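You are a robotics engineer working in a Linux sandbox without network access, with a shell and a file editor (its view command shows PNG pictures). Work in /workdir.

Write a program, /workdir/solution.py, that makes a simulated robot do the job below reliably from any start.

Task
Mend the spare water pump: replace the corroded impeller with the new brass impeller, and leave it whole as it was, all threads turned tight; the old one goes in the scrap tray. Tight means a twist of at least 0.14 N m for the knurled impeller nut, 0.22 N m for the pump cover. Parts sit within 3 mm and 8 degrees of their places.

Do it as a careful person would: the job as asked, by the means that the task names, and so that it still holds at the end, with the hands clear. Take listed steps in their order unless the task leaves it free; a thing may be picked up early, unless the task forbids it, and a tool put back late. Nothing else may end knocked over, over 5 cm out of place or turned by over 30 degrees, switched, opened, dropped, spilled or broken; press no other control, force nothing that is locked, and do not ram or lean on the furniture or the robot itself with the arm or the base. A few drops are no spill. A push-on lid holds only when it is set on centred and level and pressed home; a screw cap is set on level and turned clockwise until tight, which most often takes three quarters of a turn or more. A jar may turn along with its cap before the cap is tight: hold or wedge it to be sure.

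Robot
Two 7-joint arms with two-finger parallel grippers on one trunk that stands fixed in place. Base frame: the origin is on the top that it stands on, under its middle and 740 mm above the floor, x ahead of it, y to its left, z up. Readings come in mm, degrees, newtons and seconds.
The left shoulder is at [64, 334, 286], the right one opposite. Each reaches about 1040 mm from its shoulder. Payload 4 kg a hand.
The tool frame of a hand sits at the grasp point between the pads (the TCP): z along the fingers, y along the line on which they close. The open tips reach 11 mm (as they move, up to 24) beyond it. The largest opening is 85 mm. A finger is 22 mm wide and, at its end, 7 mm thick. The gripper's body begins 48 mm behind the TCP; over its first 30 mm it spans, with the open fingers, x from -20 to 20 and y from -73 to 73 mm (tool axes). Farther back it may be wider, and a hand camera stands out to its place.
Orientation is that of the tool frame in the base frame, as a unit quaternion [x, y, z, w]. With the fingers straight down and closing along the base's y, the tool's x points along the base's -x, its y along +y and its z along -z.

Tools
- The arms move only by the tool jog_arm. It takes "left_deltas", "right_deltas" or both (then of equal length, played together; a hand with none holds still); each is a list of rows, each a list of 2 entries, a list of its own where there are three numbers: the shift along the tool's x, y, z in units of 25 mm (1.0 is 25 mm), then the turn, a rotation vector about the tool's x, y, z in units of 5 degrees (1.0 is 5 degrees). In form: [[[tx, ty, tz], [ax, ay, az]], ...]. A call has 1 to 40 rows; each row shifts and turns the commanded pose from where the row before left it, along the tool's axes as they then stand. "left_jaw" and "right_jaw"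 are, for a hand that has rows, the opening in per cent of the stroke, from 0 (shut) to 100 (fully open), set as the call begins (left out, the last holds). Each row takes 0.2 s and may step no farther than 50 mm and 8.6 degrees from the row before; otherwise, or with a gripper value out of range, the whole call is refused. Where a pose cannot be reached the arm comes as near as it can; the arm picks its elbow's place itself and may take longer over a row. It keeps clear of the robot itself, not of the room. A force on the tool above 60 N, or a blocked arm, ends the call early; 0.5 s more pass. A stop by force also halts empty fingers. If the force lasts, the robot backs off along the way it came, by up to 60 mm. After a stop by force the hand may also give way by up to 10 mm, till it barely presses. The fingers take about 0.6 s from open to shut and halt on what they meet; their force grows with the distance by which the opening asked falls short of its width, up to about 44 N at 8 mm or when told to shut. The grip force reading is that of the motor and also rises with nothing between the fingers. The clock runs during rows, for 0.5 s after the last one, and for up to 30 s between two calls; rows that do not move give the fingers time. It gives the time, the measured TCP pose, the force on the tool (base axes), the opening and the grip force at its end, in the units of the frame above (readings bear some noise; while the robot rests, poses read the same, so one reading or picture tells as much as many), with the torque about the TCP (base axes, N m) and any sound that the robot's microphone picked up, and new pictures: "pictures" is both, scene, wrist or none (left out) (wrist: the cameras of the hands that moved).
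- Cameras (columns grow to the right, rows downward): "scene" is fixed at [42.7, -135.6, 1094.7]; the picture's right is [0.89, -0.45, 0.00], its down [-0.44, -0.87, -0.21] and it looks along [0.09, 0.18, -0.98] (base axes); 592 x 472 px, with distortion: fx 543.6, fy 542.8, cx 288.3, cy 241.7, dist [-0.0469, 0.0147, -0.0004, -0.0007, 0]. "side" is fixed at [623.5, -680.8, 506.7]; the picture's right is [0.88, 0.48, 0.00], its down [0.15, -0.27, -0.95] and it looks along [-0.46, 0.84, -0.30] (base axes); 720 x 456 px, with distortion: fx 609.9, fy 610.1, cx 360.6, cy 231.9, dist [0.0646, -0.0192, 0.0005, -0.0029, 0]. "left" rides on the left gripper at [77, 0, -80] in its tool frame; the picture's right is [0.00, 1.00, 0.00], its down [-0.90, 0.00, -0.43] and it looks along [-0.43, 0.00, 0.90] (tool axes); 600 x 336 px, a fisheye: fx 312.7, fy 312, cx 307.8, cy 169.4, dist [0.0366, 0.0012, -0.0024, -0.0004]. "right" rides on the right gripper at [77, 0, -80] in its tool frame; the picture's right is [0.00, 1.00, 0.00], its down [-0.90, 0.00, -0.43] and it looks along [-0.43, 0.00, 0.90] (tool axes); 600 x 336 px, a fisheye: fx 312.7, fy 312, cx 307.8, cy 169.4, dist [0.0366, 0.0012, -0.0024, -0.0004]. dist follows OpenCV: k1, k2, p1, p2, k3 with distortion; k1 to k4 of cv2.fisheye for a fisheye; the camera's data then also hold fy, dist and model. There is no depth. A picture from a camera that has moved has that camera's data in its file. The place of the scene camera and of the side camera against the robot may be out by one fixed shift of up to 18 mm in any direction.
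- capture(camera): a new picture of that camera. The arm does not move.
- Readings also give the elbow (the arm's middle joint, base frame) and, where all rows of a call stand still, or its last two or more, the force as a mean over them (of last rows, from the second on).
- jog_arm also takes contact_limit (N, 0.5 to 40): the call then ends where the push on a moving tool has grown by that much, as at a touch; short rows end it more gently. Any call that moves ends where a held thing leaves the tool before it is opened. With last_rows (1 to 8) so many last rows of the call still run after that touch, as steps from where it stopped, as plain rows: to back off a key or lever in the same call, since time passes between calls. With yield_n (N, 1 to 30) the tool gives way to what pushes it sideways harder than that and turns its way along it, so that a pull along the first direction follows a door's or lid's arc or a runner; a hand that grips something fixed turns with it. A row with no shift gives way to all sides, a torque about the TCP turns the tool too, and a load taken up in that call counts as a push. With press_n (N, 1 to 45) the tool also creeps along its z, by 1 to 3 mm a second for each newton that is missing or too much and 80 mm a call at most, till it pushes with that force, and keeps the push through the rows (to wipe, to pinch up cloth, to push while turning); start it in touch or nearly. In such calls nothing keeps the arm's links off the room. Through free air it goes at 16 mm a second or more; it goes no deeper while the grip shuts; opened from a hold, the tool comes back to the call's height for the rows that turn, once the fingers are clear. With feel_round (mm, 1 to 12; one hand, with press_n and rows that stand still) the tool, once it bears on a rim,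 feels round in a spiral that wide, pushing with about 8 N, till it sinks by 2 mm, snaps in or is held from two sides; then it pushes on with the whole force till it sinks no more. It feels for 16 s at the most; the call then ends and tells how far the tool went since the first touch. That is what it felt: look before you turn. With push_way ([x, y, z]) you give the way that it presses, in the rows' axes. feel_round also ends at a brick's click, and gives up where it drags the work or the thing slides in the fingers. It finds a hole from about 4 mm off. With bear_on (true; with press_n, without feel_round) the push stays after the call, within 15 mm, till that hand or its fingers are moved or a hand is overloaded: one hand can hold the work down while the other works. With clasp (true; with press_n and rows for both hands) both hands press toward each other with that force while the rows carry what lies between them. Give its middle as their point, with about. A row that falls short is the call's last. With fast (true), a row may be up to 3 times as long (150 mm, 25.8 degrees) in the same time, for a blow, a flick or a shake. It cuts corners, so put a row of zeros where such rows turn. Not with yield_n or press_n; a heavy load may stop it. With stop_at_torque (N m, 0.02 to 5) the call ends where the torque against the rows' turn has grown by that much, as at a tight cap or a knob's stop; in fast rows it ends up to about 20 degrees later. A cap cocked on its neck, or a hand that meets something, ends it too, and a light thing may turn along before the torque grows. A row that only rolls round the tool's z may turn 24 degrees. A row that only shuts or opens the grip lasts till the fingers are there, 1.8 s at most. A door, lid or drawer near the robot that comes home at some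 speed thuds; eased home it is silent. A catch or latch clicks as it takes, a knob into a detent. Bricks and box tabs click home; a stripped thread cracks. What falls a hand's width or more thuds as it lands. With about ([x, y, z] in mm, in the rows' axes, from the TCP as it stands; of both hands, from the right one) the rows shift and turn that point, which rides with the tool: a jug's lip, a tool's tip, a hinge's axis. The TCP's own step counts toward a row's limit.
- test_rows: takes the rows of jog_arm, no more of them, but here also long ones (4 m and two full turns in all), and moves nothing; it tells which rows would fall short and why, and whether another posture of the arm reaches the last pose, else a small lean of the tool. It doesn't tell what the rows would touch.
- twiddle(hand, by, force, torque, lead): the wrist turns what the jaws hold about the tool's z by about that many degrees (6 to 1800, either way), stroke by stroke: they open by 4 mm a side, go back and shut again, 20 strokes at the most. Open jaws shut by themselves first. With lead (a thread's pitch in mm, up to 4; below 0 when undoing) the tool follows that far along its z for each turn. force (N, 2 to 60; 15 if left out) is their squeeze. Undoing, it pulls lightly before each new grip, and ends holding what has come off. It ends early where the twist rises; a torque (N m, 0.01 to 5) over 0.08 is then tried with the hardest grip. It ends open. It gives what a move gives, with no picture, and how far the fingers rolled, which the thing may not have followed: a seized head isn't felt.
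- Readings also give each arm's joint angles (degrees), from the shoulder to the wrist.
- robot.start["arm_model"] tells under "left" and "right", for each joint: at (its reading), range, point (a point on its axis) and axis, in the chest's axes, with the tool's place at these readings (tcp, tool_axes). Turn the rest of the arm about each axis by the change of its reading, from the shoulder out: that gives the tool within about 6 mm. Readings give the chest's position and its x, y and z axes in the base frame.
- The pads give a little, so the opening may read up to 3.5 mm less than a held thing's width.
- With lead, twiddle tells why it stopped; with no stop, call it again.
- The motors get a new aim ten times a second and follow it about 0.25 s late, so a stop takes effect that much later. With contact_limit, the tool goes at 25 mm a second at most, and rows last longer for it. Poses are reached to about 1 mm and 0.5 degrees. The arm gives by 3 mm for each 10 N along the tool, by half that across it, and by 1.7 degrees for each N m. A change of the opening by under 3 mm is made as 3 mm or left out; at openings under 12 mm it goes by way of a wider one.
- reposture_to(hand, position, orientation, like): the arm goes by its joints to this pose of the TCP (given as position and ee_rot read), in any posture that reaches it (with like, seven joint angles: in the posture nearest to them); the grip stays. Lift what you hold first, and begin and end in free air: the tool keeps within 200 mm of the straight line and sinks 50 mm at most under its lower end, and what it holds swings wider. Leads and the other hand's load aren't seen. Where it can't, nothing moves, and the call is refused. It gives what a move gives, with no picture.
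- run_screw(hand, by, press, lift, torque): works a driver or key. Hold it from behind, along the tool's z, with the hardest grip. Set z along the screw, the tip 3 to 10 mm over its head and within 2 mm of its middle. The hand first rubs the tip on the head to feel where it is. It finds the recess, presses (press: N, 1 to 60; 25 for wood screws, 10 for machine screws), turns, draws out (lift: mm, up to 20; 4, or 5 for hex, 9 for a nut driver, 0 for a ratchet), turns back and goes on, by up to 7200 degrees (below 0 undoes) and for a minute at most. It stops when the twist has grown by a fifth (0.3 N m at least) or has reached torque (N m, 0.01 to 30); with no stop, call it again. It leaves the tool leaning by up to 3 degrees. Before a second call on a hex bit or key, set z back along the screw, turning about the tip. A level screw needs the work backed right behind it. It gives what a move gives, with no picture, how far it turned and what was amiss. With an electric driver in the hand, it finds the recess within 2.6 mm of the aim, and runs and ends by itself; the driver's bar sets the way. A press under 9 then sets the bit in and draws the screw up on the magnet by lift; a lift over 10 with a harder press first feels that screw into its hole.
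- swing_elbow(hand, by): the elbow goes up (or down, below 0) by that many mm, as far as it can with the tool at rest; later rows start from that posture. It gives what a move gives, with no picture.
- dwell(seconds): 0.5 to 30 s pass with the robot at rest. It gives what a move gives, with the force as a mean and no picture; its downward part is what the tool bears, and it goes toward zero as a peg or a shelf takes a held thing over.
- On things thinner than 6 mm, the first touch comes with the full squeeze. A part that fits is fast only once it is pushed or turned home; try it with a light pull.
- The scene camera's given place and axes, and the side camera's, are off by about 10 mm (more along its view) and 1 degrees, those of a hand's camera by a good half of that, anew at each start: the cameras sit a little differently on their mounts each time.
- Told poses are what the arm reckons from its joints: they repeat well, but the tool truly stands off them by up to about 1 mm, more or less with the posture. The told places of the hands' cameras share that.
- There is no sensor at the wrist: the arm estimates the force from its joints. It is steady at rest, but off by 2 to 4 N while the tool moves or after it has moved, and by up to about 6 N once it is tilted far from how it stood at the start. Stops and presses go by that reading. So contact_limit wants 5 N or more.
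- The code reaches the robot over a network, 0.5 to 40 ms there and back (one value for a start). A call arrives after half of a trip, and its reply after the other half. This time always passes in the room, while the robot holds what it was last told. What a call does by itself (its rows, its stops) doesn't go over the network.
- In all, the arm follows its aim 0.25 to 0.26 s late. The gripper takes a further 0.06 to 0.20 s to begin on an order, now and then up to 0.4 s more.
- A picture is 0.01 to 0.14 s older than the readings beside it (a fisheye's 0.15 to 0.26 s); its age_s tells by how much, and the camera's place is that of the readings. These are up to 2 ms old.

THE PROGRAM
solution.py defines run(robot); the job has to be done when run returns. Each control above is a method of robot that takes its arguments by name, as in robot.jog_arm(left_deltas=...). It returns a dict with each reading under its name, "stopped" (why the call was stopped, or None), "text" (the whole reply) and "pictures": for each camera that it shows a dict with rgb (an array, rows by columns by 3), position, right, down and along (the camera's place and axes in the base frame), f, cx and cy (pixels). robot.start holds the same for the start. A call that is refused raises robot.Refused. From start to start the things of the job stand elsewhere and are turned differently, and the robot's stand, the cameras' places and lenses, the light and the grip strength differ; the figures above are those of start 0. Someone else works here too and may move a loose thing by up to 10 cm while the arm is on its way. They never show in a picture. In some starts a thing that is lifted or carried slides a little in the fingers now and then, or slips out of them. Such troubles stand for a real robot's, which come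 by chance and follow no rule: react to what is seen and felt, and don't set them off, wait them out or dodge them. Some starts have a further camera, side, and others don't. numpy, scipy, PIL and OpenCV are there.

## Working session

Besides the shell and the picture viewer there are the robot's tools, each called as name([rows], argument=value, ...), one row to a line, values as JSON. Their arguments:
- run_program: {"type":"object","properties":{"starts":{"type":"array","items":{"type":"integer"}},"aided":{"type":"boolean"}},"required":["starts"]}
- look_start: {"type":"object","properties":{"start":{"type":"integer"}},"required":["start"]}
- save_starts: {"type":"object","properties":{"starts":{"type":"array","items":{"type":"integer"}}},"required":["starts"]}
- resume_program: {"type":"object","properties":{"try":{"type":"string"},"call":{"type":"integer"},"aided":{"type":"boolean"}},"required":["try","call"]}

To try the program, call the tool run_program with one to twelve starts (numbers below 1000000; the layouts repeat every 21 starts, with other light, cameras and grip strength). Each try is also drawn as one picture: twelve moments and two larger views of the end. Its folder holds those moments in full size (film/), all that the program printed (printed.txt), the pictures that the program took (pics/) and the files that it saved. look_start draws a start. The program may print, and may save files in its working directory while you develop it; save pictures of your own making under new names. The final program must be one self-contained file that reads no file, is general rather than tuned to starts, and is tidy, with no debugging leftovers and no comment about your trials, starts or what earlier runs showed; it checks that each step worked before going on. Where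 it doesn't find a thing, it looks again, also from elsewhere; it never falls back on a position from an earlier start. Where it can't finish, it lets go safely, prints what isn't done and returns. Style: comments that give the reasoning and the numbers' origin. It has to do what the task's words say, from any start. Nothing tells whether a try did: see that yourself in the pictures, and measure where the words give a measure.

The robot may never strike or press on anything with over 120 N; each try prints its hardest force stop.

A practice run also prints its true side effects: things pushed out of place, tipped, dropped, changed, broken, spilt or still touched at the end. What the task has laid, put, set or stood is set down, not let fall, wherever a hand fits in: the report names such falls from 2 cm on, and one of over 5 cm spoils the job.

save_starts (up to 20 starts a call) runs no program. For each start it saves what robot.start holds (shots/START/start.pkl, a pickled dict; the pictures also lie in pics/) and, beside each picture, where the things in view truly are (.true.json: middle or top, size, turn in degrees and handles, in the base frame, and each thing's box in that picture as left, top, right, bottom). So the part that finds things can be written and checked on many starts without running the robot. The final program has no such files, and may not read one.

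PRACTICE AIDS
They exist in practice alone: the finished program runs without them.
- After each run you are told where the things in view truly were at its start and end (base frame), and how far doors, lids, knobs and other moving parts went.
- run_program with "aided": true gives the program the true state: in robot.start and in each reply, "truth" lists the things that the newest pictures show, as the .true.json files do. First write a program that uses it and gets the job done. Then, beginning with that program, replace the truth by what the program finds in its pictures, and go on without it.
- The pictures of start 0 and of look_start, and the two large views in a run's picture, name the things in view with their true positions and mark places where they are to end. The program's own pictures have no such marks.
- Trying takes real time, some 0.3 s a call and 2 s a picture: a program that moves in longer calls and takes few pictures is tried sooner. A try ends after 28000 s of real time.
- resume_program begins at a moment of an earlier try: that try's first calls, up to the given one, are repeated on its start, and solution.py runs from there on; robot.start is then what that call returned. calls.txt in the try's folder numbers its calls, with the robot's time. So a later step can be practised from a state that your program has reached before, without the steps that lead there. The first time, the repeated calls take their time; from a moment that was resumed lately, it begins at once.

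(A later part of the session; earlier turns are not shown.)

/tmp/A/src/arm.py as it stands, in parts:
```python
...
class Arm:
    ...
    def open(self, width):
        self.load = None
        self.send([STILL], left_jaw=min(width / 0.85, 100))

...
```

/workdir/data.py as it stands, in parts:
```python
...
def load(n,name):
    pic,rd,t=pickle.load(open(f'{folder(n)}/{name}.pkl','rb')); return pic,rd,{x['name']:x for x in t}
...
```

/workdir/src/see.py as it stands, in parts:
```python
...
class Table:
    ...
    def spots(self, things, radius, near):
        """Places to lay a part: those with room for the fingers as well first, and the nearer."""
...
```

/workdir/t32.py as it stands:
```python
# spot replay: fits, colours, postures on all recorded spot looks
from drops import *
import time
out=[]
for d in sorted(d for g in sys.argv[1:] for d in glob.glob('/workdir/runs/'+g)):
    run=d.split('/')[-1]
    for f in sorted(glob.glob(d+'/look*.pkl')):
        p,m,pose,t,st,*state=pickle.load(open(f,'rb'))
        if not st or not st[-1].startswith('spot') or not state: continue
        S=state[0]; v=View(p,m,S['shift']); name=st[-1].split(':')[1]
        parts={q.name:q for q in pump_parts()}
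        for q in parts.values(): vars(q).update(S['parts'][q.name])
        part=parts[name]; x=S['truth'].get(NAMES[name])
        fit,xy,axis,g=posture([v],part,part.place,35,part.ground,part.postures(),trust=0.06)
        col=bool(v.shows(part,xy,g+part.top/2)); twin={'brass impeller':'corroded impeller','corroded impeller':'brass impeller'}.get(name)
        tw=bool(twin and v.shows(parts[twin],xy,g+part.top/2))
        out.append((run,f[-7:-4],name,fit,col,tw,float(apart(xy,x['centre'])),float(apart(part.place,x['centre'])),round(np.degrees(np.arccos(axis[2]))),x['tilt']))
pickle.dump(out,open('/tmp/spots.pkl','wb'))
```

```bash
sleep 500; cat /tmp/B.out | sed -n '17,200p' | awk '{$1="";print}' | sed 's/ cpu.*//'
```

```text
 039 216 096 brass impe z25 t37 -> err 1 tilt 30 g0 m 0.60/0.38 v7/7
 039 217 019 diffuser r z15 t180 -> err 2 tilt 180 g0 m 0.67/0.07 v2/4
 039 217 028 corroded i z16 t0 -> err 1 tilt 0 g4 m 0.75/0.00 v2/2
 039 217 063 pump cover z29 t0 -> err 0 tilt 0 g0 m 0.74/0.24 v2/2
 039 218 026 corroded i z12 t180 -> err 1 tilt 180 g0 m 0.61/0.10 v2/2
 039 218 030 corroded i z16 t129 -> err 6 tilt 128 g0 m 0.32/0.00 v7/7
 039 219 017 pump cover z-711 t0 -> NONE m 0.00/0.19 v7/7
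 039 220 025 corroded i z12 t180 -> err 1 tilt 180 g0 m 0.61/0.00 v2/2
 039 220 035 pump cover z29 t0 -> err 1 tilt 0 g0 m 0.70/0.36 v2/2
 039 220 039 pump cover z-711 t0 -> err 160 tilt 126 g14 m 0.00/0.41 v8/8
 039 221 028 brass impe z12 t0 -> err 0 tilt 0 g0 m 0.84/0.30 v2/2
 039 221 034 diffuser r z-715 t120 -> err 1172 tilt 120 g0 m 0.00/0.49 v8/8
 039 222 029 impeller n z7 t0 -> err 1 tilt 0 g0 m 0.93/0.32 v2/2
 040 224 021 impeller n z148 t105 -> err 59 tilt 90 g0 m 0.00/0.40 v8/8
 040 224 038 corroded i z153 t85 -> NONE m 0.00/0.25 v8/8
 040 224 051 corroded i z152 t90 -> NONE m 0.00/0.27 v8/8
 040 224 077 corroded i z152 t90 -> NONE m 0.00/0.24 v8/8
 040 224 090 corroded i z152 t90 -> NONE m 0.00/0.20 v8/8
 040 225 019 pump cover z-711 t0 -> err 279 tilt 126 g7 m 0.00/0.42 v8/8
 040 226 017 pump cover z157 t52 -> err 57 tilt 0 g0 m 0.00/0.35 v6/6
 040 226 027 diffuser r z155 t0 -> NONE m 0.00/0.24 v6/6
 040 226 036 diffuser r z155 t0 -> err 208 tilt 120 g0 m 0.00/0.35 v6/6
 040 226 046 impeller n z159 t0 -> err 62 tilt 90 g7 m 0.00/0.46 v7/7
 040 227 021 impeller n z146 t90 -> err 385 tilt 0 g0 m 0.00/0.56 v8/8
 040 228 019 pump cover z32 t125 -> err 2 tilt 126 g0 m 0.67/0.40 v3/3
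 040 228 023 diffuser r z15 t180 -> err 2 tilt 180 g0 m 0.68/0.28 v3/3
 040 228 032 corroded i z164 t0 -> NONE m 0.00/0.25 v6/6
 040 228 043 corroded i z164 t0 -> err 65 tilt 90 g7 m 0.00/0.32 v7/7
 040 228 055 corroded i z164 t0 -> NONE m 0.00/0.27 v6/6
 040 228 066 corroded i z164 t0 -> NONE m 0.00/0.25 v6/6
 040 228 077 corroded i z164 t0 -> NONE m 0.00/0.25 v6/6
 040 228 088 corroded i z164 t0 -> NONE m 0.00/0.26 v7/7
 040 229 021 impeller n z148 t115 -> err 226 tilt 0 g0 m 0.00/0.40 v8/8
 040 229 038 corroded i z152 t93 -> NONE m 0.00/0.29 v8/8
 040 229 051 corroded i z152 t90 -> NONE m 0.00/0.28 v8/8
 040 229 064 corroded i z152 t90 -> NONE m 0.00/0.21 v8/8
 040 230 018 pump cover z29 t180 -> NONE m 0.00/0.28 v7/7
 040 230 038 diffuser r z169 t30 -> err 276 tilt 120 g0 m 0.00/0.28 v6/6
 040 230 048 diffuser r z169 t34 -> err 141 tilt 0 g0 m 0.00/0.28 v6/6
 040 230 058 diffuser r z171 t47 -> err 271 tilt 120 g0 m 0.00/0.30 v6/6
 040 230 074 corroded i z164 t0 -> NONE m 0.00/0.25 v6/6
 040 230 085 corroded i z164 t0 -> err 51 tilt 90 g7 m 0.00/0.29 v6/6
 040 230 096 corroded i z164 t0 -> NONE m 0.00/0.22 v6/6
 040 230 107 corroded i z164 t0 -> NONE m 0.00/0.18 v6/6
 040 231 019 pump cover z-708 t124 -> err 582 tilt 126 g14 m 0.00/0.35 v8/8
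 040 232 019 pump cover z33 t126 -> err 2 tilt 126 g0 m 0.77/0.00 v2/2
 040 232 022 diffuser r z25 t120 -> err 2 tilt 120 g0 m 0.53/0.43 v8/8
 040 232 039 corroded i z164 t0 -> err 56 tilt 90 g14 m 0.00/0.30 v8/8
 040 232 055 brass impe z164 t0 -> err 77 tilt 90 g0 m 0.00/0.55 v8/8
 040 233 020 impeller n z146 t90 -> err 53 tilt 90 g0 m 0.00/0.47 v6/6
 040 233 035 corroded i z164 t0 -> NONE m 0.00/0.25 v7/7
 040 233 050 brass impe z152 t93 -> err 58 tilt 90 g0 m 0.00/0.37 v7/7
 040 233 071 brass impe z152 t90 -> err 51 tilt 90 g0 m 0.00/0.49 v6/6
 040 233 081 brass impe z152 t90 -> err 47 tilt 90 g0 m 0.00/0.49 v6/6
 040 234 020 impeller n z153 t40 -> err 240 tilt 0 g0 m 0.00/0.38 v6/6
 040 234 030 impeller n z149 t38 -> err 97 tilt 90 g7 m 0.00/0.43 v6/6
 040 234 045 corroded i z164 t0 -> NONE m 0.00/0.29 v6/6
 040 234 070 brass impe z164 t0 -> err 215 tilt 0 g0 m 0.00/0.42 v6/6
 040 235 018 pump cover z34 t133 -> err 3 tilt 126 g0 m 0.74/0.25 v6/6
 040 235 025 diffuser r z23 t152 -> err 3 tilt 180 g0 m 0.74/0.25 v2/2
 040 235 033 corroded i z155 t71 -> err 114 tilt 90 g0 m 0.00/0.32 v7/7
 040 235 045 corroded i z152 t90 -> NONE m 0.00/0.25 v7/7
 040 235 058 corroded i z152 t90 -> NONE m 0.00/0.26 v7/7
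 040 235 070 corroded i z153 t90 -> NONE m 0.00/0.25 v6/6
 041 236 020 diffuser r z-715 t121 -> err 1260 tilt 120 g7 m 0.00/0.31 v8/8
 041 237 027 corroded i z140 t0 -> err 57 tilt 128 g0 m 0.00/0.29 v7/7
 041 237 059 corroded i z152 t90 -> NONE m 0.00/0.25 v7/7
 041 237 074 brass impe z152 t93 -> err 77 tilt 90 g0 m 0.00/0.35 v7/7
 041 237 085 brass impe z162 t54 -> err 126 tilt 90 g0 m 0.00/0.32 v7/7
 041 238 028 corroded i z164 t0 -> NONE m 0.00/0.28 v8/8
 041 238 045 brass impe z12 t0 -> err 1 tilt 0 g0 m 0.90/0.23 v2/2
 041 238 049 brass impe z153 t83 -> err 41 tilt 90 g7 m 0.00/0.49 v8/8
 041 239 026 corroded i z152 t90 -> NONE m 0.00/0.19 v8/8
 041 239 039 corroded i z28 t90 -> err 3 tilt 90 g4 m 0.51/0.15 v8/8
 041 239 055 brass impe z155 t71 -> err 67 tilt 90 g0 m 0.00/0.41 v8/8
 041 240 025 corroded i z164 t0 -> NONE m 0.00/0.22 v6/6
 041 240 041 brass impe z164 t0 -> err 44 tilt 90 g14 m 0.00/0.31 v6/6
 041 241 026 corroded i z164 t0 -> err 52 tilt 0 g0 m 0.00/0.38 v8/8
 041 241 042 brass impe z152 t93 -> err 86 tilt 90 g0 m 0.00/0.48 v8/8
 041 242 027 corroded i z164 t0 -> err 52 tilt 128 g14 m 0.00/0.29 v8/8
 041 242 043 brass impe z164 t0 -> err 54 tilt 90 g0 m 0.00/0.36 v8/8
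 041 243 026 corroded i z164 t0 -> NONE m 0.00/0.24 v8/8
 041 243 042 brass impe z140 t0 -> err 64 tilt 90 g0 m 0.00/0.44 v8/8
 042 244 023 impeller n z146 t90 -> err 381 tilt 90 g0 m 0.00/0.33 v2/2
 042 244 035 brass impe z156 t79 -> err 236 tilt 90 g0 m 0.00/0.44 v2/2
 042 244 044 brass impe z12 t180 -> err 1 tilt 180 g0 m 0.94/0.00 v2/2
 042 245 021 pump cover z29 t0 -> err 1 tilt 0 g0 m 0.73/0.22 v2/2
 042 245 027 impeller n z7 t0 -> err 0 tilt 0 g0 m 0.94/0.47 v2/2
 042 245 039 brass impe z12 t0 -> err 0 tilt 0 g0 m 0.82/0.19 v2/2
 042 246 034 brass impe z164 t2 -> err 84 tilt 90 g0 m 0.00/0.36 v2/2
 042 247 020 diffuser r z24 t144 -> err 7 tilt 180 g0 m 0.74/0.43 v2/2
 042 247 035 brass impe z152 t93 -> err 217 tilt 0 g0 m 0.00/0.38 v6/6
 042 247 042 brass impe z24 t90 -> err 5 tilt 90 g0 m 0.36/0.34 v7/7
```

```bash
cd /workdir; sleep 300; tail -9 /tmp/B.out; pgrep -af t35
```

```text
112 042 248 049 brass impe z24 t90 -> err   2 tilt  90 g0 m 0.57/0.44 v8/8 cpu 40
113 042 248 109 impeller n z10 t90 -> err   4 tilt   0 g0 m 0.57/0.45 v7/7 cpu 38
114 042 249 022 impeller n z10 t90 -> err   3 tilt   0 g0 m 0.58/0.38 v6/6 cpu 32
115 042 249 040 brass impe z152 t93 -> err  54 tilt  90 g0 m 0.00/0.39 v6/6 cpu 39
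116 042 249 049 brass impe z152 t93 -> NONE m 0.00/0.26 v6/6 cpu 36
117 042 249 056 brass impe z24 t90 -> err   2 tilt  90 g0 m 0.55/0.44 v7/7 cpu 36
118 042 250 023 impeller n z146 t163 -> NONE m 0.00/0.25 v2/2 cpu 9
119 042 250 028 impeller n z146 t168 -> err 363 tilt   0 g0 m 0.00/0.50 v2/2 cpu 9
120 042 250 041 brass impe z171 t17 -> err  92 tilt 128 g7 m 0.00/0.36 v2/2 cpu 10
```

```bash
cd /workdir; pkill -f t35a.py; export OMP_NUM_THREADS=1 OPENBLAS_NUM_THREADS=1; timeout 575 python3 t35a.py /tmp/A.out - "0<x['centre'][2]<100 and int(f[-7:-4]) not in (13,14,15,17,117,112,111)"; python3 - <<'E'
A={l[:3]:l for l in open('/tmp/A.out')};B={l[:3]:l for l in open('/tmp/B.out')}
for k in A: print(A[k][4:].split(' cpu')[0],'|',B[k].split('->')[1].split(' cpu')[0])
E
```

```text
038 201 020 pump cover z29 t180 -> err   2 tilt 180 g0 m 0.83/0.00 v3/3 |  err   2 tilt 180 g0 m 0.83/0.00 v3/3
038 201 042 pump cover z33 t126 -> err   2 tilt 126 g0 m 0.71/0.00 v2/2 |  err   2 tilt 126 g0 m 0.71/-0.03 v2/2
038 201 046 pump cover z29 t0 -> err   1 tilt   0 g0 m 0.79/0.00 v2/2 |  err   1 tilt   0 g0 m 0.72/-0.02 v2/2
038 204 029 impeller n z7 t0 -> err   1 tilt   0 g0 m 0.89/0.37 v2/2 |  err   1 tilt   0 g0 m 0.89/0.37 v2/2
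038 209 030 pump cover z29 t0 -> err   0 tilt   0 g0 m 0.90/0.00 v2/2 |  err   0 tilt   0 g0 m 0.90/0.00 v2/2
039 212 026 brass impe z12 t0 -> err   2 tilt   0 g0 m 0.90/0.43 v2/2 |  err   2 tilt   0 g0 m 0.90/0.27 v2/2
039 213 030 brass impe z12 t0 -> err   1 tilt   0 g0 m 0.94/0.00 v2/2 |  err   1 tilt   0 g0 m 0.94/0.00 v2/2
039 213 038 brass impe z12 t0 -> err   1 tilt   0 g0 m 0.85/0.40 v2/2 |  err   1 tilt   0 g0 m 0.85/0.33 v2/2
039 213 044 pump cover z30 t178 -> err   0 tilt 180 g0 m 0.86/0.00 v2/2 |  err   0 tilt 180 g0 m 0.85/0.00 v2/2
039 214 030 brass impe z16 t129 -> err 181 tilt  90 g4 m 0.00/0.39 v7/7 |  err   2 tilt 128 g0 m 0.38/0.21 v7/7
039 214 104 brass impe z12 t0 -> err   1 tilt   0 g0 m 0.78/0.31 v4/4 |  err   1 tilt   0 g0 m 0.78/0.45 v4/4
039 215 018 pump cover z29 t0 -> err   1 tilt   0 g0 m 0.80/0.00 v2/2 |  err   1 tilt   0 g0 m 0.80/0.00 v2/2
039 216 082 corroded i z16 t0 -> err   2 tilt   0 g4 m 0.75/0.00 v3/6 |  err   2 tilt   0 g4 m 0.67/0.00 v3/6
039 217 019 diffuser r z15 t180 -> err   3 tilt 180 g0 m 0.81/0.00 v4/4 |  err   2 tilt 180 g0 m 0.67/0.07 v2/4
039 217 028 corroded i z16 t0 -> err   1 tilt   0 g4 m 0.84/0.00 v2/2 |  err   1 tilt   0 g4 m 0.75/0.00 v2/2
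039 217 063 pump cover z29 t0 -> err   0 tilt   0 g0 m 0.74/0.30 v2/2 |  err   0 tilt   0 g0 m 0.74/0.24 v2/2
039 218 026 corroded i z12 t180 -> err   1 tilt 180 g0 m 0.66/0.11 v2/2 |  err   1 tilt 180 g0 m 0.61/0.10 v2/2
039 218 030 corroded i z16 t129 -> err  17 tilt 128 g0 m 0.44/0.00 v7/7 |  err   6 tilt 128 g0 m 0.32/0.00 v7/7
039 220 025 corroded i z12 t180 -> err   0 tilt 180 g0 m 0.70/0.00 v2/2 |  err   1 tilt 180 g0 m 0.61/0.00 v2/2
039 220 035 pump cover z29 t0 -> err   1 tilt   0 g0 m 0.70/0.41 v2/2 |  err   1 tilt   0 g0 m 0.70/0.36 v2/2
039 221 028 brass impe z12 t0 -> err   0 tilt   0 g0 m 0.84/0.28 v2/2 |  err   0 tilt   0 g0 m 0.84/0.30 v2/2
039 222 029 impeller n z7 t0 -> err   1 tilt   0 g0 m 0.93/0.36 v2/2 |  err   1 tilt   0 g0 m 0.93/0.32 v2/2
040 228 019 pump cover z32 t125 -> err   2 tilt 126 g0 m 0.67/0.35 v3/3 |  err   2 tilt 126 g0 m 0.67/0.40 v3/3
040 228 023 diffuser r z15 t180 -> err   1 tilt 180 g0 m 0.64/0.33 v3/3 |  err   2 tilt 180 g0 m 0.68/0.28 v3/3
040 230 018 pump cover z29 t180 -> err 529 tilt 180 g14 m 0.00/0.33 v7/7 |  NONE m 0.00/0.28 v7/7
040 232 019 pump cover z33 t126 -> err   2 tilt 126 g0 m 0.77/0.36 v2/2 |  err   2 tilt 126 g0 m 0.77/0.00 v2/2
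040 232 022 diffuser r z25 t120 -> err   3 tilt 120 g0 m 0.55/0.33 v8/8 |  err   2 tilt 120 g0 m 0.53/0.43 v8/8
040 235 018 pump cover z34 t133 -> err   3 tilt 126 g0 m 0.74/0.23 v6/6 |  err   3 tilt 126 g0 m 0.74/0.25 v6/6
040 235 025 diffuser r z23 t152 -> err   3 tilt 180 g0 m 0.74/0.33 v2/2 |  err   3 tilt 180 g0 m 0.74/0.25 v2/2
041 238 045 brass impe z12 t0 -> err   1 tilt   0 g0 m 0.90/0.35 v2/2 |  err   1 tilt   0 g0 m 0.90/0.23 v2/2
041 239 039 corroded i z28 t90 -> err   3 tilt  90 g4 m 0.66/0.06 v4/8 |  err   3 tilt  90 g4 m 0.51/0.15 v8/8
042 244 044 brass impe z12 t180 -> err   1 tilt 180 g0 m 0.94/0.00 v2/2 |  err   1 tilt 180 g0 m 0.94/0.00 v2/2
042 245 021 pump cover z29 t0 -> err   1 tilt   0 g0 m 0.73/0.20 v2/2 |  err   1 tilt   0 g0 m 0.73/0.22 v2/2
042 245 027 impeller n z7 t0 -> err   0 tilt   0 g0 m 0.94/0.37 v2/2 |  err   0 tilt   0 g0 m 0.94/0.47 v2/2
042 245 039 brass impe z12 t0 -> err   0 tilt   0 g0 m 0.82/0.29 v2/2 |  err   0 tilt   0 g0 m 0.82/0.19 v2/2
042 247 020 diffuser r z24 t144 -> err   7 tilt 180 g0 m 0.75/0.27 v2/2 |  err   7 tilt 180 g0 m 0.74/0.43 v2/2
042 247 042 brass impe z24 t90 -> err  94 tilt  90 g4 m 0.41/0.42 v7/7 |  err   5 tilt  90 g0 m 0.36/0.34 v7/7
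042 248 109 impeller n z10 t90 -> err   4 tilt   0 g0 m 0.58/0.48 v7/7 |  err   4 tilt   0 g0 m 0.57/0.45 v7/7
042 249 022 impeller n z10 t90 -> err   3 tilt   0 g0 m 0.51/0.36 v6/6 |  err   3 tilt   0 g0 m 0.58/0.38 v6/6
```

```bash
cd /workdir; export OMP_NUM_THREADS=1 OPENBLAS_NUM_THREADS=1; cp /tmp/spots.pkl /tmp/spotsA.pkl; python3 t32.py '03[5789]_*' '04[012]_*'; python3 - <<'E'
import pickle,numpy as np
o=pickle.load(open('/tmp/spots.pkl','rb')); A=pickle.load(open('/tmp/spotsA.pkl','rb'))
for n in sorted({x[2] for x in o}):
    for tag,d in (('A',A),('B',o)):
        good=[x for x in d if x[2]==n and x[6]<9]; bad=[x for x in d if x[2]==n and x[6]>=9 and x[3]>0.37 and not x[5]]
        print(tag,n,'there',len(good),'fits',np.round(np.percentile([x[3] for x in good],[0,2,10,50]),2),'missed',sum(x[3]<=0.37 for x in good),'false',len(bad))
for a,x in zip(A,o):
    if (a[6]<9)!=(x[6]<9) or (a[8]!=x[8] and x[6]<9 and x[2]!='impeller nut') or (x[6]<9 and x[3]<0.42): print(x[0][:3],x[0][9:],x[1],x[2][:8],'A %.2f err %.0f t%d | B %.2f err %.0f t%d | true t%d'%(a[3],a[6],a[8],x[3],x[6],x[8],x[9]))
E
```

```text
A brass impeller there 144 fits [0.4  0.42 0.59 0.77] missed 0 false 24
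B brass impeller there 145 fits [0.33 0.41 0.56 0.77] missed 1 false 14
A corroded impeller there 63 fits [0.41 0.46 0.56 0.83] missed 0 false 0
B corroded impeller there 62 fits [0.35 0.38 0.53 0.79] missed 1 false 1
A diffuser ring there 97 fits [0.38 0.61 0.69 0.8 ] missed 0 false 2
B diffuser ring there 97 fits [0.52 0.61 0.67 0.78] missed 0 false 2
A impeller nut there 96 fits [0.35 0.42 0.77 0.88] missed 1 false 4
B impeller nut there 98 fits [0.53 0.54 0.76 0.88] missed 0 false 4
A pump cover there 100 fits [0.43 0.51 0.74 0.82] missed 0 false 0
B pump cover there 100 fits [0.38 0.48 0.71 0.81] missed 0 false 0
035 108 053 brass im A 0.45 err 28 t90 | B 0.41 err 8 t0 | true t24
039 213 048 pump cov A 0.43 err 7 t126 | B 0.38 err 4 t126 | true t124
039 216 056 corroded A 0.49 err 6 t128 | B 0.44 err 8 t0 | true t23
039 216 057 corroded A 0.59 err 4 t128 | B 0.52 err 5 t0 | true t23
039 216 068 corroded A 0.50 err 3 t128 | B 0.40 err 12 t0 | true t22
039 216 069 corroded A 0.54 err 4 t128 | B 0.52 err 6 t0 | true t22
039 216 080 corroded A 0.52 err 5 t128 | B 0.38 err 6 t0 | true t22
039 216 081 corroded A 0.56 err 3 t128 | B 0.50 err 6 t0 | true t22
039 217 034 brass im A 0.41 err 2 t0 | B 0.33 err 2 t0 | true t0
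039 218 051 corroded A 0.41 err 1 t128 | B 0.38 err 2 t128 | true t129
040 229 032 impeller A 0.52 err 9 t90 | B 0.56 err 1 t90 | true t90
041 239 038 corroded A 0.45 err 3 t90 | B 0.35 err 3 t90 | true t90
042 247 041 brass im A 0.41 err 1 t90 | B 0.41 err 1 t90 | true t90
042 247 049 brass im A 0.42 err 1 t90 | B 0.42 err 1 t90 | true t90
042 248 030 impeller A 0.49 err 35 t90 | B 0.54 err 1 t90 | true t90
042 248 048 brass im A 0.40 err 4 t90 | B 0.39 err 4 t90 | true t90
042 248 104 impeller A 0.49 err 1 t90 | B 0.50 err 70 t90 | true t90
042 248 105 impeller A 0.34 err 35 t90 | B 0.60 err 1 t90 | true t90
```

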